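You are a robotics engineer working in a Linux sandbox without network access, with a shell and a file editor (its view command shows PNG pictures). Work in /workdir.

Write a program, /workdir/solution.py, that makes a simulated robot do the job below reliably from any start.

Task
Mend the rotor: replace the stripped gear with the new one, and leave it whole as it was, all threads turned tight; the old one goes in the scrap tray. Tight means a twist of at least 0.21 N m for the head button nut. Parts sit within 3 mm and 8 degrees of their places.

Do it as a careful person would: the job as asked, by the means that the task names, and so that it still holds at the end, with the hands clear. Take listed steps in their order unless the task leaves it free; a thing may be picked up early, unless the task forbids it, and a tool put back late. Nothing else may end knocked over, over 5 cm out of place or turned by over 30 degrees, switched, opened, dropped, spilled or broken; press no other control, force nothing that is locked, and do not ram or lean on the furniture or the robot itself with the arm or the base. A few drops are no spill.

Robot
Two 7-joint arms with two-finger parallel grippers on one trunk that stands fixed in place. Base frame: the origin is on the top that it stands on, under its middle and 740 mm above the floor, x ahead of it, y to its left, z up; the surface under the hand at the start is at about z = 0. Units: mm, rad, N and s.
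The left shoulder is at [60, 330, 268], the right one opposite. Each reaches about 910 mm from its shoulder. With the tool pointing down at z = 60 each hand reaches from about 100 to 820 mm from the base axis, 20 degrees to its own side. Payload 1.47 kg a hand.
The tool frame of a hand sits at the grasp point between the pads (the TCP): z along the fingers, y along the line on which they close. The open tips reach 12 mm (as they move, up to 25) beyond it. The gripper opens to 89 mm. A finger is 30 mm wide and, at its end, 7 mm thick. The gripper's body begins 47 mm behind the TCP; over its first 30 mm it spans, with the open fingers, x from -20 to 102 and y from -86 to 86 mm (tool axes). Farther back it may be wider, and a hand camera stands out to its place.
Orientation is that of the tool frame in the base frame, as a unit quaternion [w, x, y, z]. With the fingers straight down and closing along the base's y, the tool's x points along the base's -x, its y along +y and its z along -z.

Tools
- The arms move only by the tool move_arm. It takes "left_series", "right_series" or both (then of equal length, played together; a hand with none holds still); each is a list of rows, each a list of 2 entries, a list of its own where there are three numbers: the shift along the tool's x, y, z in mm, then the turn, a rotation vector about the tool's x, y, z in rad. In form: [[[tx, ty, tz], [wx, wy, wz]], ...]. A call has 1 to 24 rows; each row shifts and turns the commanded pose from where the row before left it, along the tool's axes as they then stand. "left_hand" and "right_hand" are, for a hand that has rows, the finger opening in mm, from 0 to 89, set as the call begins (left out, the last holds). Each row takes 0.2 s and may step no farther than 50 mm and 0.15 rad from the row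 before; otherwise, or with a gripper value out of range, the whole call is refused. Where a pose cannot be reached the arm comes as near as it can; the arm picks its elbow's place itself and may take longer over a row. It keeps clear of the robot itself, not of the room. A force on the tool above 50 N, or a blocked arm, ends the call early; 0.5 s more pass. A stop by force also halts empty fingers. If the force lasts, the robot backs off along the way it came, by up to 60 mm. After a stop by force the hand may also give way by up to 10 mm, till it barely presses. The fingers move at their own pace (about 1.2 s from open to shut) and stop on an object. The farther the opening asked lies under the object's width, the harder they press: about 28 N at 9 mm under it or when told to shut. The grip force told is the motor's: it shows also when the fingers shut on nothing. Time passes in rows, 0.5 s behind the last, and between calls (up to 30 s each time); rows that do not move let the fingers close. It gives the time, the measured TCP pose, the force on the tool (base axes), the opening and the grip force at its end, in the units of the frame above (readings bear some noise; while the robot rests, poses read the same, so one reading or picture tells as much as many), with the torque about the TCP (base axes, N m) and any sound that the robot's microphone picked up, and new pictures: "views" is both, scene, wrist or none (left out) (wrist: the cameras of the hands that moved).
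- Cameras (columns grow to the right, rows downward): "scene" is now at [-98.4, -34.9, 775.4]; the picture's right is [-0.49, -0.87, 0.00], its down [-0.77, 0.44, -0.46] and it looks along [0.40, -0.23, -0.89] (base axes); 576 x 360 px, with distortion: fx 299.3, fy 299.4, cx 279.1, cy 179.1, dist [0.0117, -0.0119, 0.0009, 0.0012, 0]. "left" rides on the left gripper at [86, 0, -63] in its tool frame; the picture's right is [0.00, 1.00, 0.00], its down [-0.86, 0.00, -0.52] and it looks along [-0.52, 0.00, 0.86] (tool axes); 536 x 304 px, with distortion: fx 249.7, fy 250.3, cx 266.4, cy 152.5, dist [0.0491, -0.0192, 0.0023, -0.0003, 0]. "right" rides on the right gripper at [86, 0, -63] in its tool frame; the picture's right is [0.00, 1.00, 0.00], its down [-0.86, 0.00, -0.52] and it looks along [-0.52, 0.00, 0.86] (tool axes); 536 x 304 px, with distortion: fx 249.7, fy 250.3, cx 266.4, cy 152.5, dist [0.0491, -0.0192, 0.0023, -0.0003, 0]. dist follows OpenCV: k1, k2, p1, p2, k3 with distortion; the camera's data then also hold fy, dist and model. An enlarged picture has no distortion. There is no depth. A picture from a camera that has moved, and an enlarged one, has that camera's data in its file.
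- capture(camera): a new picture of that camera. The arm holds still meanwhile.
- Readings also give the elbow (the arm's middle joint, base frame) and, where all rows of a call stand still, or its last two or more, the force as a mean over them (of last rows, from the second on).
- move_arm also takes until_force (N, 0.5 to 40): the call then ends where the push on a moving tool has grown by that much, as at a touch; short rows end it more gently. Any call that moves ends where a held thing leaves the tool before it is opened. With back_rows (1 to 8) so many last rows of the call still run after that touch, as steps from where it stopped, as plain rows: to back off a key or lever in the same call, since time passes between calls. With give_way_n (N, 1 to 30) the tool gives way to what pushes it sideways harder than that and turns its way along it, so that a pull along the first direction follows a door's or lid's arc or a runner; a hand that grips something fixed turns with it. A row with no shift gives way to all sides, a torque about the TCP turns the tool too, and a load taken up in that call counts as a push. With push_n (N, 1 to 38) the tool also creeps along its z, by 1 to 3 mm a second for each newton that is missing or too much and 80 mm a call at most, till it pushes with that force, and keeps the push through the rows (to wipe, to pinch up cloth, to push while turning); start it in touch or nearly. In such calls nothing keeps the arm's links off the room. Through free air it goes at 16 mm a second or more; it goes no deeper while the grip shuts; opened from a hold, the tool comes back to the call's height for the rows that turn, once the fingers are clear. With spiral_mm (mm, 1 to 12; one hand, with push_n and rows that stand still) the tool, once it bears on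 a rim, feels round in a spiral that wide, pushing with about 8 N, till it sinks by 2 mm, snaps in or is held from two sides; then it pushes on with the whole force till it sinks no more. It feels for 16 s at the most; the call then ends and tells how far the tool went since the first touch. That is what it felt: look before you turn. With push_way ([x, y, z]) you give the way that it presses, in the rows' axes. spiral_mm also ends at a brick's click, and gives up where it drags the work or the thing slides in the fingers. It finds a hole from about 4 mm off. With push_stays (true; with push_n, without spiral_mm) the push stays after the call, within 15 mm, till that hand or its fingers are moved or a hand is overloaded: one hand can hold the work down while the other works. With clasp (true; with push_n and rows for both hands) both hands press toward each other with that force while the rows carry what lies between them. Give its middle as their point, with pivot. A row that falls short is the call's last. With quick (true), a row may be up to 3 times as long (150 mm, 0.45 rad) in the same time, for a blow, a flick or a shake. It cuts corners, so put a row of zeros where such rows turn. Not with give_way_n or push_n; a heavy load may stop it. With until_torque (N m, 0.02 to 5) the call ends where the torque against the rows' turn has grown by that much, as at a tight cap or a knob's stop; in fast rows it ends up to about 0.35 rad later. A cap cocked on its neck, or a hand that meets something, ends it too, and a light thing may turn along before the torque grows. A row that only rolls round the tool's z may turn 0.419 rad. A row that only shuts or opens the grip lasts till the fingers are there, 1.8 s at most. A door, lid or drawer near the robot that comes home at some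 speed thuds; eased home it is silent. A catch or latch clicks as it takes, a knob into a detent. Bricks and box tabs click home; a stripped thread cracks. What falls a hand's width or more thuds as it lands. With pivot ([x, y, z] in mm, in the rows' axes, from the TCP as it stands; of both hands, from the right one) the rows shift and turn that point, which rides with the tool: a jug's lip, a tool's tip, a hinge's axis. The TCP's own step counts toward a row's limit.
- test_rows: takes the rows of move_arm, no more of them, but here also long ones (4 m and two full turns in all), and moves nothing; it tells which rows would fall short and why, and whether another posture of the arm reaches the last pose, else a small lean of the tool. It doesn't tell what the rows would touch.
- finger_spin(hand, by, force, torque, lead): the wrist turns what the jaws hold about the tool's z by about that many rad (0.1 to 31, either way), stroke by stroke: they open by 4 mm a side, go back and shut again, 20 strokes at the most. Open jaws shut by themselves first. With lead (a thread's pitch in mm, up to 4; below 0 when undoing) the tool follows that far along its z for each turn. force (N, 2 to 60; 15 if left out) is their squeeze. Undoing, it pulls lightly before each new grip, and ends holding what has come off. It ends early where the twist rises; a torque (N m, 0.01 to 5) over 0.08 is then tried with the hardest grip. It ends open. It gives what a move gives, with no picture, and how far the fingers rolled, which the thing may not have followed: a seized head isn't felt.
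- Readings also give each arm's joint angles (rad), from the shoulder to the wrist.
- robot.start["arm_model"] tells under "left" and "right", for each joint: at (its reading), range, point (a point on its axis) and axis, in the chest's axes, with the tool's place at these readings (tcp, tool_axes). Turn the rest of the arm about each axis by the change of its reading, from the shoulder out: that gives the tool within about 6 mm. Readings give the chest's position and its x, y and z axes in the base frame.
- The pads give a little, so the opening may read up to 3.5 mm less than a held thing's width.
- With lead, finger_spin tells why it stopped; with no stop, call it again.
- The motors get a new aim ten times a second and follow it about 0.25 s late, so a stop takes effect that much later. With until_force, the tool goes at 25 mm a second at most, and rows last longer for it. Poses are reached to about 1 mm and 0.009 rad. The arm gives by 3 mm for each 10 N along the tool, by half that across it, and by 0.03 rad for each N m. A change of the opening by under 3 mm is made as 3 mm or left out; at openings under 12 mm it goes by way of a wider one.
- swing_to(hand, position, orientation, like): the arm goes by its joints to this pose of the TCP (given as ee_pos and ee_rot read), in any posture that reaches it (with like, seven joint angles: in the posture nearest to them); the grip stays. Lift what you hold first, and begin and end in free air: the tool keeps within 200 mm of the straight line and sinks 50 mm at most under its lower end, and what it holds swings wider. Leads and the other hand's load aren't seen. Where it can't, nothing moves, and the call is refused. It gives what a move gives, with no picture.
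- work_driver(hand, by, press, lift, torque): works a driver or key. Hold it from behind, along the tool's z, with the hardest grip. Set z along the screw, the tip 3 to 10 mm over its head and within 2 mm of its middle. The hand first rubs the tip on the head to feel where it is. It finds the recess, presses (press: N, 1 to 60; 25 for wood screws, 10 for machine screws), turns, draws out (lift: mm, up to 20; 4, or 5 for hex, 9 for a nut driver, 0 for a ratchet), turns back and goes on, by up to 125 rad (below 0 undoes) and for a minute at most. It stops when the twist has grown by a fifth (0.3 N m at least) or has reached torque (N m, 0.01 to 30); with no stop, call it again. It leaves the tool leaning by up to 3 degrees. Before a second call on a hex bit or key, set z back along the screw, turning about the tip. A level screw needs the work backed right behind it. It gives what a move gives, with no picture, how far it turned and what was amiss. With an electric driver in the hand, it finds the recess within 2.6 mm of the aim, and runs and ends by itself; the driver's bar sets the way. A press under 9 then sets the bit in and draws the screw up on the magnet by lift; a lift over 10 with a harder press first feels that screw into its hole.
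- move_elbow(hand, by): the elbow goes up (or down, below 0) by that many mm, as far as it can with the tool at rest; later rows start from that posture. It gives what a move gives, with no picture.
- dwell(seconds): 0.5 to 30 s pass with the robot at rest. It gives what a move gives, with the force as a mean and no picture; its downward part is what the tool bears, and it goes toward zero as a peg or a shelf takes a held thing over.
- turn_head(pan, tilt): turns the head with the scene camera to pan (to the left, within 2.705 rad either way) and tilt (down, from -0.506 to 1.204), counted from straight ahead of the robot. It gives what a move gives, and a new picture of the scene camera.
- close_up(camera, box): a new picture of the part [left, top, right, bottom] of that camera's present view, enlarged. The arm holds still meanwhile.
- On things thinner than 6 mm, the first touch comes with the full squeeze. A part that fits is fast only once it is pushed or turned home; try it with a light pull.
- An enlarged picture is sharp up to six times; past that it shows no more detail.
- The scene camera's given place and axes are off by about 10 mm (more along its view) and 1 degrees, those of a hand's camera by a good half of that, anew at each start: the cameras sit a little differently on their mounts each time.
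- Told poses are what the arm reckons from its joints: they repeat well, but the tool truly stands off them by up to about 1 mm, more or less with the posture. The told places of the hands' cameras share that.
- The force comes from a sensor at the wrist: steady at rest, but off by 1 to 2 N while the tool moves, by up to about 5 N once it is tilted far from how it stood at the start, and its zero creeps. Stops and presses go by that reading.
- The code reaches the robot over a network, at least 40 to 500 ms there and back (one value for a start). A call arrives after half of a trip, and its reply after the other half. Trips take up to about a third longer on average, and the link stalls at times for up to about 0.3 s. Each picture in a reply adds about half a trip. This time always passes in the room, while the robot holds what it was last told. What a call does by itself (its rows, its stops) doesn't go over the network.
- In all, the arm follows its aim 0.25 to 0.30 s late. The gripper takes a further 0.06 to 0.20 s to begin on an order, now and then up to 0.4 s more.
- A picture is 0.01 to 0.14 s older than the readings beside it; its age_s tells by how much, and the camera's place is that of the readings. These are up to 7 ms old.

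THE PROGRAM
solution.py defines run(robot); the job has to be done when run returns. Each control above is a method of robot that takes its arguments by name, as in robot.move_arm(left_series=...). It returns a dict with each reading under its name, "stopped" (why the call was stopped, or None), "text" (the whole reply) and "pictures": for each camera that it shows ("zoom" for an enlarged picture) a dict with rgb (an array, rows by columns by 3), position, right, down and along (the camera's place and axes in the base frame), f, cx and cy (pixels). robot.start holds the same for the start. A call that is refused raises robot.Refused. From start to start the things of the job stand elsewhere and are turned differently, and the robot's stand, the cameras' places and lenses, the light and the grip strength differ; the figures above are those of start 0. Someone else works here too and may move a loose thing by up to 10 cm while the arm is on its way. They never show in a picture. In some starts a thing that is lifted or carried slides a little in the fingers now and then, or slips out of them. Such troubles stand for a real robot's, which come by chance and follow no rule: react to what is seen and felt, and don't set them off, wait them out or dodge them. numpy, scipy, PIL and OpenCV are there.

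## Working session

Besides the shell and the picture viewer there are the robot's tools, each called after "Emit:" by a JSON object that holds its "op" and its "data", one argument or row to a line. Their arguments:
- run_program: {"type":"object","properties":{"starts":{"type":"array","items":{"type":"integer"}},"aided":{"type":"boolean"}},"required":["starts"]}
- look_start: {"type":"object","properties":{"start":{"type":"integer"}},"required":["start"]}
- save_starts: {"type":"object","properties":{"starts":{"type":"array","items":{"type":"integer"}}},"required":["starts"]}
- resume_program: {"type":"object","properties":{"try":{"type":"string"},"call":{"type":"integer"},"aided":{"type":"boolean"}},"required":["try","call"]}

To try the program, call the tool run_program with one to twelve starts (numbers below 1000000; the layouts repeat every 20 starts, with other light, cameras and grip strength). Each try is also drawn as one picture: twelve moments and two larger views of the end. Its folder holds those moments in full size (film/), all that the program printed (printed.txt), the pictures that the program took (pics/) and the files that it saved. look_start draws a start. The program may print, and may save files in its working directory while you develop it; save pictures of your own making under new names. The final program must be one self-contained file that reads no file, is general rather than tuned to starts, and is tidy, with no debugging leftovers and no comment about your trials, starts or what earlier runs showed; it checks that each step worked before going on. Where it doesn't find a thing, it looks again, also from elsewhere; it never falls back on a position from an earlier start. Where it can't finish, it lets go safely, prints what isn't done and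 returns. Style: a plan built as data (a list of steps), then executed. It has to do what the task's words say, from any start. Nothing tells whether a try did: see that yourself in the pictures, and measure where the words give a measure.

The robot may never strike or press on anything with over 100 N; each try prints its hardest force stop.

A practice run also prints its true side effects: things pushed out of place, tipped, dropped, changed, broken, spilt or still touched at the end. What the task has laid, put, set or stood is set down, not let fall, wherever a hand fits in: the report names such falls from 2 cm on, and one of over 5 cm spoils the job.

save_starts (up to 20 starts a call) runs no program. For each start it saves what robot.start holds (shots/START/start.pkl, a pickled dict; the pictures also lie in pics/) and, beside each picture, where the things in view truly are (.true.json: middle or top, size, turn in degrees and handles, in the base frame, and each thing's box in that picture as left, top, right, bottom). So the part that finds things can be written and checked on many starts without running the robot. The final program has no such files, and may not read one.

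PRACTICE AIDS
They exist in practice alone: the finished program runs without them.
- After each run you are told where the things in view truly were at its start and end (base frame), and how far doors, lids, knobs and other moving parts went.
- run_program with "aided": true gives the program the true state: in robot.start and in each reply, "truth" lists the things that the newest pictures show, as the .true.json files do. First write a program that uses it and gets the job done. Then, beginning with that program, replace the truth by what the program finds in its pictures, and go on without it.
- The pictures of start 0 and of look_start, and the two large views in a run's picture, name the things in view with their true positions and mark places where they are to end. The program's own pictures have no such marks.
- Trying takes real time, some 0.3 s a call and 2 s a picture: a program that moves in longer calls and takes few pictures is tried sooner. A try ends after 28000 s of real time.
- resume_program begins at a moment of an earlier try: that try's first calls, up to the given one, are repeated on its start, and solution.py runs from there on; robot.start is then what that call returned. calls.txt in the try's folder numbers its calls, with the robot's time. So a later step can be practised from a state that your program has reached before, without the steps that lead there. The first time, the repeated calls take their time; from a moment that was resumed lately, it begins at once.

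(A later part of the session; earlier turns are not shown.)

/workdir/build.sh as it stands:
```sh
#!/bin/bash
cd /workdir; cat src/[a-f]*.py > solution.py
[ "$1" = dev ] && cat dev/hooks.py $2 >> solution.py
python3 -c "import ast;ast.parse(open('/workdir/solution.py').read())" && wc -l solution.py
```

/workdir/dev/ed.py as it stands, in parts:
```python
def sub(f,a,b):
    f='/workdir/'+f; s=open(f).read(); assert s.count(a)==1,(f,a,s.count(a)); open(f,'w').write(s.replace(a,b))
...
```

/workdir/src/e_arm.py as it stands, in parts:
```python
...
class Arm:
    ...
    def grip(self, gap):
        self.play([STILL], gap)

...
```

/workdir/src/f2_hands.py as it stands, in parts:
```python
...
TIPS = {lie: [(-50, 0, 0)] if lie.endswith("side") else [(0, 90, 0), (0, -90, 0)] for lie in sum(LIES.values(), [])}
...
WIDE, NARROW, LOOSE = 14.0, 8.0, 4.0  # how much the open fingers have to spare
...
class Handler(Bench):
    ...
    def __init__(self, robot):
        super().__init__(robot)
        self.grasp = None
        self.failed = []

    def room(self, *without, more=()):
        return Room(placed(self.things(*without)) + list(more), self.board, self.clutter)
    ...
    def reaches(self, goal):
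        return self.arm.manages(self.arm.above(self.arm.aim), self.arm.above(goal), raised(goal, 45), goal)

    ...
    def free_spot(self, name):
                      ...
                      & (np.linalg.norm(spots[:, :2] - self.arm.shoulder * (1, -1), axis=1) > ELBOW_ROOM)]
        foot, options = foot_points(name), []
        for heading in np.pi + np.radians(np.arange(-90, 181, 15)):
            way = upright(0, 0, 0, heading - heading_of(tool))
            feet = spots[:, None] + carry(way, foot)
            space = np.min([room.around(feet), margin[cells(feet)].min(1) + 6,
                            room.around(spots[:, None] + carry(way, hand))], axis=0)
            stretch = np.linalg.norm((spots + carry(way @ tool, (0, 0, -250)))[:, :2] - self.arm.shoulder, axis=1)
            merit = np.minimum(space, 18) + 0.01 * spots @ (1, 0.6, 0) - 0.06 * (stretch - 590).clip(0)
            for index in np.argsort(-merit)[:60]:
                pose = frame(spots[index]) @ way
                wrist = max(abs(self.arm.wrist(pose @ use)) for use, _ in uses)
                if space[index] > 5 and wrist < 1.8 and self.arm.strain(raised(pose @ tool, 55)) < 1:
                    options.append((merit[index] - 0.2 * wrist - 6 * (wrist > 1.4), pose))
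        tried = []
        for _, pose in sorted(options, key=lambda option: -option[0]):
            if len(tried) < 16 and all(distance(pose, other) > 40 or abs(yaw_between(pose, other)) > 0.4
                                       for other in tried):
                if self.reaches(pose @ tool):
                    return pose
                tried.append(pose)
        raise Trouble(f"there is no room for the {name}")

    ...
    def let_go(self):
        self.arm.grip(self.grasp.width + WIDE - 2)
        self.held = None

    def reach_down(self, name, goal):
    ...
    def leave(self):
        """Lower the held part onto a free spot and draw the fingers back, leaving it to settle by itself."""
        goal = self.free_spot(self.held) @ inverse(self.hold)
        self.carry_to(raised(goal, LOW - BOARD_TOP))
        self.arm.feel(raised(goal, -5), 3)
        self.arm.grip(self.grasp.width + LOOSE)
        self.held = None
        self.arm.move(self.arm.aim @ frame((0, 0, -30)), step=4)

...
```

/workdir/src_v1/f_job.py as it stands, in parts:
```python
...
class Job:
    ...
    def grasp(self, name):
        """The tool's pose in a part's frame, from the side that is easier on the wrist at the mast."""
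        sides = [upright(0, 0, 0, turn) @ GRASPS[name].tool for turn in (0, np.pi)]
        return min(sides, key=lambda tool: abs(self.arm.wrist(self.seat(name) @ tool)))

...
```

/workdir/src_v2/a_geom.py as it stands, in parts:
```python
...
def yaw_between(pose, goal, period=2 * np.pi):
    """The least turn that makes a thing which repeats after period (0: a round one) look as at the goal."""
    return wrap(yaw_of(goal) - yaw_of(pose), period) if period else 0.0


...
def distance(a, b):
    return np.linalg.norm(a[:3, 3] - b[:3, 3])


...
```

```bash
cd /workdir && cat src/f3_job.py; cat dev/hooks.py dev/x_tip.py dev/lg.sh dev/vis.py dev/off.py dev/dims.py dev/ed.py
```

```text
# ---------------------------------------------------------------- the job

PITCH = 0.8
STROKE = 4.0
LEAD = PITCH * STROKE / (2 * np.pi)
THREAD = 5.0  # how far above its seat the nut rests before it is turned
TIGHT = 0.21
TIGHTEN_TO = 0.30
TRIES = 6


class Job(Handler):
    """The steps. Each can be begun again from wherever its part has got to."""

    def __init__(self, robot):
        super().__init__(robot)
        self.idle = Arm(robot, "left")

    def get_ready(self):
        idle, aside = self.idle, np.array([250.0, 540.0, 420.0])
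        idle.move(at_height(idle.aim, max(idle.aim[2, 3], 400)))
        idle.move(frame(aside) @ pointing_down(idle.easy_heading(aside) + idle.wrist(idle.aim)))
        self.arm.unwind(self.lookout(*LOOKOUTS[0]))

    def survey(self):
        pictures = self.find_rotor(calibrate=True)
        for name in ("tray", "new gear"):
            pose = self.spot(name, pictures)
            if pose is None:
                self.search_for(name)
            else:
                self.loose[name] = pose
        board = SHAPES["board"]
        self.board = best_of(board, likely_places(board, np.pi, [0], pictures, []), pictures, self.in_view())
        if self.board is None:
            raise Trouble("the board is nowhere to be seen")
        self.clutter = clutter_in(pictures, self.board, self.things())

    def nut_tool(self, rise, wrist):
        """The tool's pose on the nut, rise above its seat, with the wrist turned so far."""
        place = self.seat("nut")[:3, 3] + rise * UP
        return upright(*place, self.arm.easy_heading(place) + wrist) @ GRASPS["nut"][0].tools[0]

    def grip_nut(self, rise, wrist):
        """Take a fresh grip on the nut, coming down to it first if the hand is elsewhere."""
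        grasp = GRASPS["nut"][0]
        if distance(self.arm.pose, self.nut_tool(rise, wrist)) > 12:
            self.over_mast("nut", inverse(self.seat("nut")) @ self.nut_tool(0, wrist), gap=grasp.width + WIDE)
            self.reach_down("nut", self.nut_tool(rise, wrist))
        else:
            self.arm.grip(grasp.width + 10)
            self.arm.roll(self.arm.wrist(self.arm.pose) - wrist)
            self.arm.move(self.nut_tool(rise, wrist))
        self.close_on("nut", grasp, fixed=True)

    def nut_lifts(self):
        return not self.arm.feel(raised(self.arm.aim, 6), 4)

    def nut_rise(self):
        return min(self.stack["nut"][2, 3] - SEATS["nut"], THREAD)

    def unscrew(self, name):
        if name not in self.stack:
            return
        for stroke in range(20):
            rise = min(self.nut_rise() + stroke * LEAD, THREAD)
            self.grip_nut(rise, -STROKE / 2)
            self.arm.roll(-STROKE, -LEAD)
            if rise > 3 and self.nut_lifts() and self.arm.squeezing:
                self.held, self.hold = name, inverse(self.grasp.tools[0])
                del self.stack[name]
                return
        raise Trouble("the nut does not come off")

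    def set_aside(self, name):
        self.get_hold(name)
        self.set_down(self.free_spot(name))

    def scrap(self, name):
        if not self.held:
            self.locate("tray")
        self.get_hold(name)
        room, tool = self.room("tray"), inverse(self.hold)
        hand = carry(tool, hand_points(self.grasp.width + WIDE))
        places = [turned(raised(self.loose["tray"], TRAY_FLOOR), turn) for turn in np.arange(24) * np.pi / 12]
        places = [pose for pose in places if self.arm.strain(pose @ tool) < 1]
        if not places:
            raise Trouble("the tray is out of reach")
        self.set_down(max(places, key=lambda pose: min(room.around(carry(pose, hand)), 20) - abs(self.arm.wrist(pose @ tool))))
        if not self.scrapped(name):
            raise Trouble(f"the {name} is not in the tray")

    def scrapped(self, name):
        self.locate("tray")
        self.locate(name)
        return distance(self.loose[name], self.loose["tray"]) < 25 and lean_of(self.loose[name]) < 0.1

    def mount(self, name):
        self.take_properly(name)
        self.slide_on(name)
        if name == "new gear" and self.check_hold() and abs(yaw_between(self.carried(), self.stand)) > 0.04:
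            self.arm.feel(raised(self.seat(name), self.above_seat() + 2) @ inverse(self.hold), 8)
            self.sink(name, 0)
        self.let_go()
        self.stack[name] = frame(SEATS[name] * UP)
        self.arm.move(raised(self.arm.aim, 20), step=10)
        self.arm.rise()
        if not self.sits_right(name):
            if not self.find_on_mast(name) or not self.on_its_seat(name, self.stand @ self.stack[name]):
                raise Trouble(f"the {name} does not sit right")

    def start_thread(self, name):
        """Set the nut on the mast and turn it until it holds."""
        if name in self.stack:
            self.unscrew(name)
        self.take_properly(name)
        self.hold = turned(self.hold, self.arm.wrist(self.seat(name) @ inverse(self.hold)) - STROKE / 2)
        self.slide_on(name, rest=THREAD)
        for _ in range(3):
            self.arm.press([(0, 0, 0, 0, 0, STROKE / 10)] * 10, 3, until_torque=0.15)
            self.check_grip()
            if not self.nut_lifts():
                self.check_grip()
                self.held, self.stack[name] = None, frame((SEATS[name] + THREAD - LEAD) * UP)
                return
            self.arm.roll(self.arm.wrist(self.arm.pose) - STROKE / 2)
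            self.sink(name, THREAD)
        raise Trouble("the nut does not catch its thread")

    def screw_down(self, name):
        if name not in self.stack:
            self.start_thread(name)
        for stroke in range(16):
            self.grip_nut(max(self.nut_rise() - stroke * LEAD, 0), STROKE / 2)
            if not self.arm.roll(STROKE, LEAD, until_torque=0.12):
                break
        self.let_go()
        self.arm.rise()
        if not self.find_on_mast(name):
            raise Trouble("the nut is not on the mast")
        if self.nut_rise() > 2:
            self.start_thread(name)
            raise Trouble("the nut did not run down its thread")

    def tighten(self, name):
        for wrist in (1.0, 1.25, 0.9):
            self.grip_nut(0, wrist)
            twists, most = [], 0.0
            while len(twists) < 40 and most < TIGHTEN_TO:
                self.arm.play([(0, 0, 0, 0, 0, 0.035), STILL, STILL])
                twists.append(self.arm.twist)
                most = max(most, np.sum(twists[-4:]) / 4)
            if most > TIGHT + 0.04:
                self.let_go()
                self.arm.rise()
                print(f"The nut is tight at {most:.2f} N m.")
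                return
        raise Trouble("the nut does not get tight")

    def inspect(self):
        views = self.rotor_views(self.stand, ((-0.5, 0.75), (0.7, 0.75)))
        if fit(self.rotor(), self.stand, views, (3, 3, 0.5, 0, 0, 0.03))[1] < 0.4:
            raise Trouble("the rotor does not look whole")
        if not self.scrapped("old gear"):
            self.scrap("old gear")

    def withdraw(self):
        self.arm.rise()
        self.arm.move(self.arm.within_reach(at_height(self.arm.aim, 330)), gap=89)

    def recover(self, name=None):
        """After trouble: get the hand clear, then find out afresh where things are."""
        self.arm.play([STILL] * 4)
        if self.held and not self.arm.squeezing:
            self.held = None
        if self.held and distance(self.carried(), at_height(self.stand, self.carried()[2, 3])) < 20:
            self.draw_off()
        elif self.arm.squeezing and not self.held:
            self.arm.grip(self.arm.gap + NARROW)
        self.arm.rise(step=20)
        if self.board is None:
            return
        if self.held in TIPS:
            self.leave()
        if name and not self.held and not self.find_on_mast(name):
            self.identify(name)
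        self.look_round()
        self.stand_up(name)

    def attempt(self, action, *parts):
        """Do a step, beginning it again after trouble; true if it got done."""
        for tries in range(TRIES):
            try:
                if tries:
                    self.recover(*parts)
                getattr(self, action)(*parts)
                return True
            except (Trouble, self.arm.robot.Refused) as trouble:
                print(f"{' '.join([action, *parts])}: {trouble}")
        return False

    def give_up(self):
        """Put down what is in the fingers and take the hand away."""
        try:
            if self.held:
                self.recover()
            if self.held:
                self.set_aside(self.held)
        except (Trouble, self.arm.robot.Refused):
            self.arm.feel(at_height(self.arm.aim, 20), 3)
        if self.arm.squeezing:
            self.arm.grip(self.arm.gap + NARROW)
        self.held = None
        self.attempt("withdraw")


PLAN = [
    ("get_ready",),
    ("survey",),
    ("unscrew", "nut"),
    ("set_aside", "nut"),
    ("set_aside", "hub"),
    ("set_aside", "driver"),
    ("set_aside", "swashplate"),
    ("set_aside", "bridge"),
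    ("set_aside", "collar"),
    ("scrap", "old gear"),
    ("mount", "new gear"),
    ("mount", "collar"),
    ("mount", "bridge"),
    ("mount", "swashplate"),
    ("mount", "driver"),
    ("mount", "hub"),
    ("start_thread", "nut"),
    ("screw_down", "nut"),
    ("tighten", "nut"),
    ("inspect",),
    ("withdraw",),
]


def run(robot):
    job = Job(robot)
    for number, step in enumerate(PLAN):
        if not job.attempt(*step):
            job.give_up()
            print("Not done: " + "; ".join(" ".join(step) for step in PLAN[number:-1]) + ".")
            return
    print("The rotor is mended.")


# ======================================================== DEV HOOKS (logging only)
import pickle as _pk, time as _tm, traceback as _tb
np.set_printoptions(suppress=True, linewidth=250)
_N = {'head button nut':'nut','rotor hub':'hub','swash driver':'driver','swashplate':'swashplate','bearing bridge':'bridge','shaft collar':'collar','stripped gear':'old gear','new gear':'new gear','scrap tray':'tray','mast stand':'stand'}
_OFF = {'bridge':12.5,'swashplate':12}
class _S: truth={}; fresh=set(); n=0; t=0; depth=0; pics=0; job=None; raw={}; label=[]; cpu=_tm.process_time()
_f = open('log.txt','w',buffering=1)
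def _log(*a): print(' '*_S.depth+' '.join(str(x) for x in a), file=_f)
def _show(T): return np.r_[T[:3,3],np.degrees(yaw_of(T)),np.degrees(lean_of(T))].round(1)
def _truth(rep):
    ts=rep.get('truth')
    if ts is None: return
    ts=ts['things'] if isinstance(ts,dict) else ts
    _S.fresh=set(); ch=[]
    for t in ts:
        if t['name'] in _N:
            n=_N[t['name']]; T=upright(*t['centre'][:2],t['foot_top_z'][0],np.radians(t['yaw']))@frame((0,-_OFF.get(n,0),0))
            old=_S.raw.get(n); _S.fresh.add(n)
            if old is None or np.abs(np.subtract(old['centre'],t['centre'])).max()>1.5 or abs(old['tilt']-t['tilt'])>1.5 or (n!='nut' and abs(old['yaw']-t['yaw'])>1.5):
                ch.append(f"{n} {_show(T)[:4]} tilt {t['tilt']}"); _S.raw[n]=t
            _S.truth[n]=T
    if ch: _log('      ~', '; '.join(ch))
class _Proxy:
    def __init__(s,r): s.r=r; s.start=r.start; s.Refused=r.Refused; _truth(r.start)
    def __getattr__(s,name):
        def call(**kw):
            cpu=_tm.process_time()-_S.cpu
            try: rep=getattr(s.r,name)(**kw)
            except s.r.Refused as e: _log('REFUSED',name,e); raise
            _S.n+=1; _S.t=rep.get('time',_S.t)
            opts={k:(round(v,2) if isinstance(v,float) else v) for k,v in kw.items() if 'series' not in k and k not in('push_way','box','position','orientation','like')}
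            if 'right_ee_pos' in rep and name!='close_up':
                h='left' if 'left_series' in kw else 'right'
                rows=np.array(kw.get(h+'_series',[[[0]*3]*2]))
                _log(f"#{_S.n} t{_S.t} {name[:5]}{'L' if h=='left' else ''} n{len(rows)} d{rows[:,0].sum(0).round(1)} w{rows[:,1].sum(0).round(2)} {opts or ''} p{rep[h+'_ee_pos']} F{rep[h+'_contact_force']} Mz{rep[h+'_moment'][2]} gap{rep[h+'_finger_gap']}/{rep[h+'_grasp_force']} q{np.round(rep[h+'_joint angles'],1).tolist()}".replace(', ',','), ('cpu%.1f'%cpu if cpu>1 else ''), 'STOP '+str(rep['stopped']) if rep['stopped'] else '')
                known=('time','right joints allow','left joints allow','left_','right_','chest','head pan','truth','stopped')
                extra=[l for l in rep['text'].split('\n') if l and not l.startswith(known)]
                if extra: _log('      !',' | '.join(extra)[:400])
            else: _log(f"#{_S.n} t{_S.t} {name}", ('cpu%.1f'%cpu if cpu>1 else ''))
            _truth(rep); j=_S.job
            if j is not None and j.held and j.held in _S.fresh and 'right_ee_pos' in rep and name!='close_up':
                w,x,y,z=rep['right_ee_rot']; T=frame(rep['right_ee_pos'],Rotation.from_quat([x,y,z,w]).as_rotvec()); E=T@j.hold; G=_S.truth[j.held]
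                d=T[:3,:3].T@(G[:3,3]-E[:3,3]); tl=_S.raw[j.held]['tilt']-np.degrees(lean_of(E)); dy=np.degrees(wrap(yaw_of(G)-yaw_of(E),2*np.pi if j.held=='swashplate' else PERIODS[j.held] or 1e-6))
                if np.abs(d).max()>2.4 or abs(tl)>2.4 or abs(dy)>2.4: _log('      DRIFT',j.held,d.round(1),'tilt %.0f yaw %.0f'%(tl,dy))
            _S.cpu=_tm.process_time()
            return rep
        return call
def _err(n,T):
    if ' on its' in n: b=n.split(' on its')[0]; return f"true {_S.raw[b]['centre']} {_S.raw[b]['yaw']} tilt {_S.raw[b]['tilt']}" if b in _S.raw else ''
    if n not in _S.truth: return ''
    G=_S.truth[n]; return f"err {(T[:3,3]-G[:3,3]).round(1)} {np.degrees(wrap(yaw_of(T)-yaw_of(G),2*np.pi if n=='swashplate' else PERIODS[n] or 1e-6)):.1f}{'' if n in _S.fresh else ' (stale)'}"
def _fmt(x):
    if isinstance(x,np.ndarray): return _show(x) if x.shape==(4,4) else x.round(2) if x.size<8 else 'arr'
    if isinstance(x,(list,tuple)): return '('+','.join(str(_fmt(y)) for y in x[:4])+')'
    if isinstance(x,Grasp): return f'G{x.width}{"" if x.proper else "x"}'
    if isinstance(x,float): return round(x,2)
    if isinstance(x,(str,int,bool,np.bool_)) or x is None: return x
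    return type(x).__name__
def _wrap(cls,name):
    f=getattr(cls,name)
    def g(s,*a,**k):
        _S.job=s; _log('>',name,*[_fmt(x) for x in a if not isinstance(x,list)]); _S.depth+=1; _S.label.append(name)
        try: r=f(s,*a,**k)
        except Exception as e:
            _log('RAISED',repr(e)); raise
        finally: _S.depth-=1; _S.label.pop()
        n=a[0] if a and isinstance(a[0],str) else None; more=''
        if name=='find_rotor': more=f"{_show(s.stand)} {_err('stand',s.stand)} mount {s.eye.lens.mount.round(3)}"
        elif n in s.loose and name in('locate','search_for','still_there'): more=f"{_show(s.loose[n])} {_err(n,s.loose[n])}"
        elif name=='identify': more=' '.join(f"{k} {_show(v)} {_err(k,v)} T{_S.raw.get(n,{}).get('tilt')}" for k,v in s.loose.items() if k.startswith(n))
        elif name=='find_on_mast' and r: more=f"{_show(s.stack[n])} {_err(n,s.stand@s.stack[n])}"
        elif s.held: more=f"held {s.held} {_show(s.arm.pose@s.hold)} {_err(s.held,s.arm.pose@s.hold)}"
        if r is not None or more: _log('<',name,'' if r is None else _fmt(r),more)
        return r
    setattr(cls,name,g)
for _c in (Bench,Handler,Job):
  for _n,_v in list(vars(_c).items()):
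    if callable(_v) and not _n.startswith('_') and _n not in('seat','rotor','things','in_view','room','usual_tool','overviews','above_seat','look_at','rotor_views','nut_tool','grip_nut','nut_rise','carried','attempt','check_grip','close_on','on_its_seat','serves','ranked_grasps','floor_under','load','reaches','close_views','lookout','keep_posture'): _wrap(_c,_n)
_take=Eye.take
def _t(s,points):
    p=_take(s,points); _S.pics+=1; j=_S.job; cpu=_tm.process_time()
    _log(f"   pic {_S.pics}")
    _pk.dump(dict(rgb=np.uint8(np.clip(p.rgb+.5,0,255)),focal=p.focal,centre=p.centre,told=p.told,tool=p.tool,gap=p.gap,mount=s.lens.mount,gains=s.lens.gains,truth=dict(_S.truth),raw=dict(_S.raw),fresh=_S.fresh,label=list(_S.label),call=_S.n,
        state={k:getattr(j,k) for k in('stand','board','stack','loose','held','hold')}),open('p%03d.pkl'%_S.pics,'wb'))
    return p
Eye.take=_t
_fit=fit
def fit(solids,guess,pictures,*a,**k):
    pose,agree=_fit(solids,guess,pictures,*a,**k); d=inverse(guess)@pose
    _log(f"   fit {len(solids)}s/{len(pictures)}p agree {agree:.2f} d{d[:3,3].round(1)} w{np.degrees(turn_of(d)).round(1)} -> {_show(pose)}")
    return pose,agree
_sup=support
def support(solids,pose,*a):
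    r=_sup(solids,pose,*a); _log('   support',[k for k,v in SHAPES.items() if v is solids],round(r),_show(pose)); return r
_run=run
def run(robot):
    try: _run(_Proxy(robot))
    except Exception:
        _log(_tb.format_exc()); print(_tb.format_exc()[-600:])
    _log('END t',_S.t); print('t',_S.t,'calls',_S.n,'pics',_S.pics)

# ---- dev experiment: tumble each part on purpose, then stand it up
def _lie(j,name): return next(k for k in [name,*LIES.get(name,[])] if k in j.loose)
def tumble(j,name):
    fw={'nut':(Grasp(32,4.8,dip=32),[(0,90,0),(0,-90,0)]),'driver':(Grasp(31,4.8,dip=32),[(0,90,0),(0,-90,0)]),'collar':(Grasp(21,4.8,dip=32),[(0,90,0),(0,-90,0)]),
        'hub':(Grasp(18,6,lean=15,along=33),[(70,0,0),(-70,0,0)]),'swashplate':(Grasp(44,5,90,dip=32),[(90,0,0),(-90,0,0)])}
    old=GRASPS[name]; GRASPS[name]=[fw[name][0]]+[Grasp(old[0].width,4,fw[name][0].width==44 and 90,proper=False)]; TIPS[name]=fw[name][1]
    try: j.take_properly(name); j.tilt_hold(); j.leave()
    finally: GRASPS[name]=old; del TIPS[name]
    j.identify(name); lie=_lie(j,name); print(name,'1:',lie,_S.raw[name]['tilt'])
    if lie.endswith('side'):
        TIPS[lie]=[(50,0,0)]
        try: j.take_properly(lie); j.tilt_hold(); j.leave()
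        finally: TIPS[lie]=[(-50,0,0)]
        j.identify(name); print(name,'2:',_lie(j,name),_S.raw[name]['tilt'])
    j.stand_up(name); print(name,'end:',_lie(j,name),_S.raw[name]['tilt'])
def _tumble(j,name):
    try: tumble(j,name)
    except Trouble as e:
        print('tumble',name,e); j.recover(name)
        if j.held: j.set_aside(j.held)
Job.tumble=_tumble
PLAN[:]=PLAN[:6]+[('tumble','driver'),PLAN[6],('tumble','swashplate'),PLAN[7],PLAN[8],('tumble','collar'),('tumble','nut')]+PLAN[9:]
TRIES=3
#!/bin/bash
# lg.sh run from-regex nlines : compact log
awk -v p="$2" '$0~p{f=1} f' runs/$1/log.txt | grep -v '^ *pic' | grep -v '! right joints allow' | sed 's/^ *//; s/  */ /g; s/\[ /[/g; s/ \]/]/g; s/-0\. /0 /g; s/\. / /g; s/\.\]/]/g; s/move_ //; s/w\[-\?0 -\?0 -\?0\] //' | cut -c1-${4:-200} | head -${3:-60}
import sys,glob,pickle,json
sys.path.insert(0,'/workdir/dev')
DIMS={}
def D(k,v): return DIMS.setdefault(k,v)
import os
if os.path.exists('/workdir/dev/dims.json'): DIMS.update(json.load(open('/workdir/dev/dims.json')))
PIXOFF=0.0
for _f in sorted(glob.glob('/workdir/src/[a-d]_*.py')): exec(compile(open(_f).read(),_f,'exec'))
from PIL import Image
from picio import load
NAMES={'head button nut':'nut','rotor hub':'hub','swash driver':'driver','swashplate':'swashplate','bearing bridge':'bridge','shaft collar':'collar','stripped gear':'old gear','new gear':'new gear','scrap tray':'tray','mast stand':'stand'}
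OFFY={'bridge':12.5,'swashplate':12}
def true_things(ts):
    ts=ts['things'] if isinstance(ts,dict) else ts; out={}
    for t in ts:
        if t['name'] in NAMES:
            n=NAMES[t['name']]; out[n]=upright(*t['centre'][:2],t['foot_top_z'][0],np.radians(t['yaw']))@frame((0,-OFFY.get(n,0),0))
    return out
def tool_of(d):
    cam=frame(d['position']); cam[:3,:3]=Rotation.from_matrix(np.array([d['right'],d['down'],d['along']]).T).as_matrix()
    m=frame((86,0,-63)); m[:3,:3]=Rotation.from_matrix(np.array([[0,1,0],[-.856,0,-.517],[-.517,0,.856]]).T).as_matrix()
    return cam@inverse(m)
def pic_png(f,lens,gap=89):
    d=load(f)
    if 'dist' in d:
        K=np.array([[d['f'],0,d['cx']],[0,d['fy'],d['cy']],[0,0,1]]); K2=K.copy(); K2[1,1]=d['f']; d['rgb']=cv2.undistort(d['rgb'],K,d['dist'],None,K2)
    return Picture(d,tool_of(d),gap,lens)
def pic_pkl(f,lens):
    d=pickle.load(open(f,'rb')); p=Picture(d,tool_of(d),d['rep'].get('right_finger_gap',{'nut':(46,32),'hub':(40,24),'driver':(46,31),'swashp':(56,44),'bridge':(46,30),'collar':(36,21),'stripped':(42,28),'new':(42,26)}.get(f.split('/s_')[1].split('_')[0],(89,89) if 'cal' in f else (42,42))['held' in f]),lens); p.truth=true_things(d['rep']['truth']); return p
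def draw(p,solids,pose,others=(),k=2,crop=True,full=False):
    im=cv2.resize(np.clip(p.rgb,0,255).astype(np.uint8),None,fx=k,fy=k,interpolation=cv2.INTER_CUBIC)
    if full:
        for s,T in [(s,pose) for s in solids]+p.hand():
            h=cv2.convexHull(((p.project(carry(T,s.points))+.5)*k-.5).clip(-9000,9000).round().astype(np.int32)); cv2.polylines(im,[h],True,(255,0,255),1)
    pts,n,c=outline(p,solids,pose,list(others)); px=p.project(carry(pose,pts))
    if len(px):
      m=find_borders(p,px,n,c,4)
      for q,mm in zip(px,m): cv2.circle(im,tuple(((q+.5)*k-.5).round().astype(int).tolist()),1,(0,255,0) if abs(mm)<1.5 else (255,255,0) if mm==mm else (255,0,255),-1)
      if crop:
        a=p.project(carry(pose,np.concatenate([s.points for s in solids]))); lo=np.maximum(a.min(0)-12,0)*k; hi=(a.max(0)+12)*k; im=im[int(lo[1]):int(hi[1]),int(lo[0]):int(hi[0])]
    return im
def sheet(ims,f='/tmp/m.png',W=1500):
    x=y=h=0; P=[]
    for im in ims:
        if x+im.shape[1]>W: x=0;y+=h;h=0
        P.append((x,y,im)); x+=im.shape[1]+2; h=max(h,im.shape[0]+2)
    M=Image.new('RGB',(W,y+h))
    for x,y,im in P: M.paste(Image.fromarray(im),(x,y))
    M.save(f)
def rotor_solids():
    return SHAPES['stand']+[s.moved(upright(0,0,SEATS[n])) for n in SEATS if n!='new gear' for s in SHAPES[n]]
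def show(T): return np.r_[T[:3,3],np.degrees(yaw_of(T)),np.degrees(lean_of(T))].round(1)
np.set_printoptions(suppress=True,linewidth=200)
def P(run,n):
    d=pickle.load(open(f'/workdir/runs/{run}/p{n:03d}.pkl','rb')); return mkP(d)
def mkP(d):
    lens=Lens(); lens.mount=d['mount']; lens.gains=d['gains']
    p=Picture.__new__(Picture); p.lens=lens; p.tool=d['tool']; p.gap=d['gap']; p.rgb=d['rgb'].astype(np.float32); p.focal=d['focal']; p.centre=d['centre']; p.size=np.array(p.rgb.shape[1::-1]); p.told=d['told']; p.shades={}; p.load=[]
    p.truth=d['truth']; p.label=d['label']; p.state=d['state']; p.call=d['call']; p.raw=d['raw']; p.fresh=d['fresh']
    return p
def allP(run):
    out=[]
    for f in sorted(glob.glob(f'/workdir/runs/{run}/p[0-9]*.pkl')):
        p=mkP(pickle.load(open(f,'rb'))); p.n=int(f[-7:-4]); p.run=run; out.append(p)
    return out
def tag(im,t):
    im=np.ascontiguousarray(np.clip(im,0,255).astype(np.uint8)); cv2.putText(im,str(t),(3,12),0,0.42,(255,255,0),1); return im
exec(open('/workdir/dev/vis.py').read())
for _f in sorted(glob.glob('/workdir/src/[e-f]*_*.py')): exec(compile(open(_f).read(),_f,'exec'))
import types,copy
def bench(pics):
    p=pics[-1]; b=Job.__new__(Job); b.__dict__.update(copy.deepcopy(p.state)); b.failed=[]; b.clutter=np.zeros(GRID.shape[:2],bool)
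    a=Arm.__new__(Arm); a.side='right'; a.shoulder=np.array([60.,-330]); a.pose=a.aim=p.tool; a.gap=p.gap; a.squeezing=True; b.arm=a
    for q in pics: q.lens=p.lens
    b.eye=types.SimpleNamespace(take_shape=lambda *a:p,lens=p.lens); b.rotor_views=lambda *a:pics
    return b
def groups(prefixes,label,n):
    for run in sorted(os.listdir('/workdir/runs')):
        if not run.startswith(prefixes): continue
        g=[]
        for f in sorted(glob.glob(f'/workdir/runs/{run}/p[0-9]*.pkl')):
            d=pickle.load(open(f,'rb'))
            if d['label'][-1:]!=[label]: g=[]; continue
            p=mkP(d); p.run=run; p.n=int(f[-7:-4]); g.append(p)
            if len(g)==n: yield g; g=[]
def nearest(p,names):
    return min(names,key=lambda n:np.linalg.norm(p.project(p.state['loose'][n][:3,3]+8*UP)-p.size/2))
exec(open('/workdir/dev/vis.py').read())
import random
name=sys.argv[1]
M={'swashplate':(lambda a,b,c,d,e,f,g,h,i:[drum("blue", a, (b, c)), drum("blue", d, (c, e)), drum("steel", f, (e, g)),drum("brass", h, (g, i)), rod("plain", 1.8, (22, 46), 5.5, np.pi / 2)],[22,0,11.5,15,15.5,16,17.7,7.7,24]),
 'bridge':(lambda L,W,z0,H,r,t,x,hr,w,y:[block("red", (-w, w), (W, y), (z0, H)), block("red", (-L, L), (-W, W), (z0, H)),drum("steel", r, (H, t)), block("plain", (-8, 8), (y-.5, 40), (0, 34)),*around(2, drum("hole", hr, (H, H+.1), x=x, sides=12))],[76,15,0,9.7,12,14,67,3,8,36.5])}
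mk,x=M[name]; x=np.array(x,float)
data=[]
for run in sorted(os.listdir('/workdir/runs')):
    if not run.startswith(('017','018')): continue
    for f in sorted(glob.glob(f'/workdir/runs/{run}/p[0-9]*.pkl')):
        d=pickle.load(open(f,'rb')); l=d['label'][-1]; st=d['state']
        if name not in d['fresh'] or d['raw'][name]['tilt']>1: continue
        G=d['truth'][name]
        if l not in('check_hold','still_there','locate'): continue
        p=mkP(d); c=p.project(G[:3,3]+10*UP)
        if (l=='check_hold' and st['held']==name) or (l!='check_hold' and name in st['loose'] and np.abs(c-p.size/2).max()<(130 if l=='still_there' else 50)): data.append((p,G,l))
random.seed(1); random.shuffle(data); data=data[:60]; print(len(data))
def poses(x):
    S=mk(*x); return [fit(S,G,[p],(1,1,.25,0,0,.02*(name=='bridge')),reach=4)[0] for p,G,l in data]
def score(x,PS):
    S=mk(*x); out=[]
    for (p,G,l),T in zip(data,PS):
        pts,n,c=outline(p,S,T,[]); k=p.focal/distance(p.told,T)
        if len(pts)<8: continue
        m=find_borders(p,p.project(carry(T,pts)),n,c,max(3,int(2.5*k)))/k
        out.append(np.nan_to_num(np.exp(-(m/.8)**2)).mean())
    return np.mean(out)
for it in range(4):
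    PS=poses(x); s=score(x,PS); print(it,round(s,3),x.round(1),flush=True)
    for k in range(len(x)):
        for sg in (1,-1):
            moved=False
            for _ in range(4):
                y=x.copy(); y[k]+=sg*(.6 if it<2 else .3); t=score(y,PS)
                if t>s+3e-4: x,s,moved=y,t,True
                else: break
            if moved: break
print(round(s,3),x.round(1))
def sub(f,a,b):
    f='/workdir/'+f; s=open(f).read(); assert s.count(a)==1,(f,a,s.count(a)); open(f,'w').write(s.replace(a,b))
def between(f,a,b,new):
    f='/workdir/'+f; s=open(f).read(); assert s.count(a)==1,(f,a,s.count(a)); i=s.index(a); j=s.index(b,i+1) if b else len(s); open(f,'w').write(s[:i]+new+s[j:])
```

```bash
cd /workdir && python3 - <<'E'
import sys; sys.path.insert(0,'dev')
from ed import *
sub('src/f2_hands.py','''            merit = np.minimum(space, 18) + 0.01 * spots @ (1, 0.6, 0) - 0.06 * (stretch - 590).clip(0)
''','''            merit = (np.minimum(space, 30 if name in TIPS else 18) + 0.01 * spots @ (1, 0.6, 0)
                     - 0.06 * (np.abs(stretch - 425) - 165).clip(0))
''')
sub('src/f2_hands.py','''        tried = []
        for _, pose in sorted(options, key=lambda option: -option[0]):
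            if len(tried) < 16 and all(distance(pose, other) > 40 or abs(yaw_between(pose, other)) > 0.4
                                       for other in tried):
                if self.reaches(pose @ tool):
                    return pose
                tried.append(pose)
''','''        tried = [goal @ self.hold for goal in self.failed]
        for _, pose in sorted(options, key=lambda option: -option[0]):
            if len(tried) < 20 and all(distance(pose, other) > 40 or abs(yaw_between(pose, other)) > 0.4
                                       for other in tried):
                if self.reaches(pose @ tool):
                    self.failed.append(pose @ tool)
                    return pose
                tried.append(pose)
''')
sub('src/f2_hands.py','''        self.arm.grip(self.grasp.width + WIDE - 2)
        self.held = None
''','''        self.arm.grip(self.grasp.width + WIDE - 2)
        self.held, self.failed = None, []
''')
sub('src/f2_hands.py','''        self.arm.grip(self.grasp.width + LOOSE)
        self.held = None
''','''        self.arm.grip(self.grasp.width + LOOSE)
        self.held, self.failed = None, []
''')
sub('src/f2_hands.py','''        self.failed = []

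    def room''','''        self.failed = []  # tool poses that were tried since the last grasp or release that went well

    def room''')
E
grep -h "free_spot" runs/024*/log.txt runs/025*/log.txt | grep "<" | head -40; ls runs | tail -30; ./build.sh
```

```text
 < free_spot [ 378.  164.    9. -105.    0.] held nut [ 282.6 -245.4  165.2  -44.4    0.5] err [ 0.6 -0.4 -0.8] -0.0
 < free_spot [384.   20.    9.  -74.6   0. ] held hub [ 281.8 -246.   175.3  -71.5    0. ] err [-0.2  1.  -0.7] 0.5
 < free_spot [ 306.  -52.    9. -135.    0.] held hub [396.8  23.6  33.5 -74.6  70. ] err [13.8  4.6  4.5] 0.4
 < free_spot [ 384. -124.    9.   75.    0.] held hub on its side [300.1 -45.7  31.2  42.6  49.7] true [308.0, -55.0, 41.0] -137.0 tilt 90
 < free_spot [306. -52.   9.  45.   0.] held hub [ 390.6 -124.    34.2   75.7   70. ] err [13.6 -2.   5.2] 0.7
 < free_spot [ 384. -124.    9.   75.    0.] held hub on its side [298.7 -45.3  31.4  38.1  50. ] true [306.0, -55.0, 41.0] -142.0 tilt 90
 < free_spot [342. -16.   9.  15.   0.] held hub [ 390.  -124.1   34.    74.7   70. ] err [14.  -3.1  5. ] 0.7
 < free_spot [ 384. -124.    9.   75.    0.] held hub on its side [338.8  -6.6  30.8   8.5  50. ] true [341.0, -19.0, 41.0] -172.0 tilt 90
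 < free_spot [306. -52.   9.  45.   0.] held hub [ 388.8 -124.    34.    75.3   70.1] err [13.8 -3.   5. ] 0.3
 < free_spot [ 384. -124.    9.   75.    0.] held hub on its side [297.9 -44.6  31.7  41.5  50.4] true [306.0, -54.0, 41.0] -139.0 tilt 90
 < free_spot [330. -46.   9.  30.   0.] held hub [ 389.5 -124.1   34.    75.8   70. ] err [13.5 -3.1  5. ] 0.8
 < free_spot [ 378.  164.    9. -120.    0.] held nut [ 267.6 -181.1  165.8  -29.8    0.3] err [-0.4 -0.1 -0.2] 0.0
 < free_spot [ 372.    68.     9.  -120.2    0. ] held hub [ 267.5 -181.2  174.2  -74.7    0.2] err [-0.5 -0.2 -0.8] -0.7
 < free_spot [ 330.   86.    9. -150.    0.] held hub [ 383.3   60.2   34.1 -120.    70.3] err [12.3 -8.8  5.1] 1.0
 < free_spot [330.  86.   9.  30.   0.] held hub [327.6  87.3  33.8  38.8  69.9] err [  8.6 -11.7   4.8] 0.8
 < free_spot [402.  56.   9.  90.   0.] held hub on its side [325.7  94.3  31.5  24.   50.2] true [330.0, 84.0, 41.0] -156.0 tilt 90
 < free_spot [330.  86.   9.  30.   0.] held hub [407.8  56.   33.7  90.3  70. ] err [14.8 -1.   4.7] 0.3
 < free_spot [402.  56.   9.  90.   0.] held hub on its side [327.   96.3  31.   16.6  49.8] true [331.0, 85.0, 41.0] -163.0 tilt 90
 < free_spot [330.  86.   9.  30.   0.] held hub [408.8  56.5  34.   90.   69.9] err [14.8 -0.5  5. ] 0.0
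 < free_spot [402.  56.   9.  90.   0.] held hub on its side [326.3  96.6  30.7  18.8  49.9] true [330.0, 86.0, 41.0] -161.0 tilt 90
 < free_spot [330.  86.   9.  30.   0.] held hub [407.9  55.9  34.5  90.3  70. ] err [14.9 -1.1  5.5] 0.3
 < free_spot [402.  56.   9.  90.   0.] held hub on its side [326.2  94.5  31.1  22.1  50. ] true [331.0, 84.0, 41.0] -158.0 tilt 90
 < free_spot [330.  86.   9.  30.   0.] held hub [321.7 110.6  34.3  16.8  70. ] err [  3.7 -14.4   5.3] 0.8
 < free_spot [402.  56.   9.  90.   0.] held hub on its side [325.5  94.5  31.8  25.8  50.1] true [331.0, 84.0, 42.0] -154.0 tilt 90
 < free_spot [330.  86.   9.  30.   0.] held hub [405.3  55.8  33.3  90.7  69.5] err [14.3 -1.2  4.3] 0.7
 < free_spot [402.  56.   9.  90.   0.] held hub on its side [324.6  93.5  30.3  25.4  49.9] true [330.0, 83.0, 40.0] -154.0 tilt 90
 < free_spot [330.  86.   9.  30.   0.] held hub [407.4  55.6  33.3  90.2  69.9] err [14.4 -0.4  4.3] 0.2
 < free_spot [402.  56.   9.  90.   0.] held hub on its side [326.1  95.   31.5  24.6  50.2] true [331.0, 84.0, 41.0] -155.0 tilt 90
 < free_spot [330.  86.   9.  30.   0.] held hub [407.   56.4  34.   90.6  69.7] err [15.  -0.6  5. ] 0.6
 < free_spot [402.  56.   9.  90.   0.] held hub on its side [324.8  96.9  31.3  17.5  50.1] true [329.0, 86.0, 41.0] -162.0 tilt 90
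 < free_spot [330.  86.   9.  30.   0.] held hub [407.4  57.3  33.7  91.2  69.7] err [14.4 -0.7  4.7] 0.2
 < free_spot [ 372.  170.    9. -120.    0.] held nut [ 301.6 -150.   166.6  -28.5    0.3] err [-0.4  0.   0.6] -0.0
 < free_spot [ 384.    68.     9.  -104.9    0. ] held hub [ 301.4 -149.6  176.1 -145.5    0. ] err [ 0.4 -0.6  0.1] 0.5
 < free_spot [ 336.   134.     9.  -119.9    0. ] held driver [ 301.5 -149.9  175.6 -145.6    0. ] err [0.5 0.1 0.6] 0.4
 < free_spot [270.  38.   9. -45.   0.] held driver [323.9 112.8  35.6 149.8  90. ] err [-12.1 -21.2   6.6] 89.8
 < free_spot [270. 164.   9.  60.   0.] held driver on its side [291.8  27.   32.9  98.4  50. ] true [282.0, 26.0, 43.0] 98.0 tilt 90
  < free_spot [ 318.  128.    9. -135.    0.] held driver on its back [277.4 161.2  28.7 129.6   0. ] true [277.0, 161.0, 36.0] 130.0 tilt 180
  < free_spot [294.  44.   9. -60.   0.] held driver on its back [ 301.1  110.7   35.7 -110.5   90. ] true [318.0, 128.0, 36.0] -135.0 tilt 180
 < free_spot [330. 128.   9. 120.   0.] held swashplate [ 300.6 -149.7  176.3 -145.5    0.2] err [ 0.2  0.3 -4.7] 1.5
 < free_spot [270. -28.   9. 150.   0.] held swashplate [330.2 127.8  29.  120.1   0.2] err [-0.4 -0.8  0. ] 2.1
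018_start1
018_start11
018_start13
018_start14
018_start15
018_start16
018_start17
018_start19
018_start2
018_start3
018_start6
018_start9
019_start14
020_start14
021_start11
021_start14
021_start15
021_start16
021_start17
021_start5
021_start6
021_start9
022_start0
022_start2
023_start0
023_start2
024_start0
024_start3
025_start1
025_start4
1599 solution.py
```

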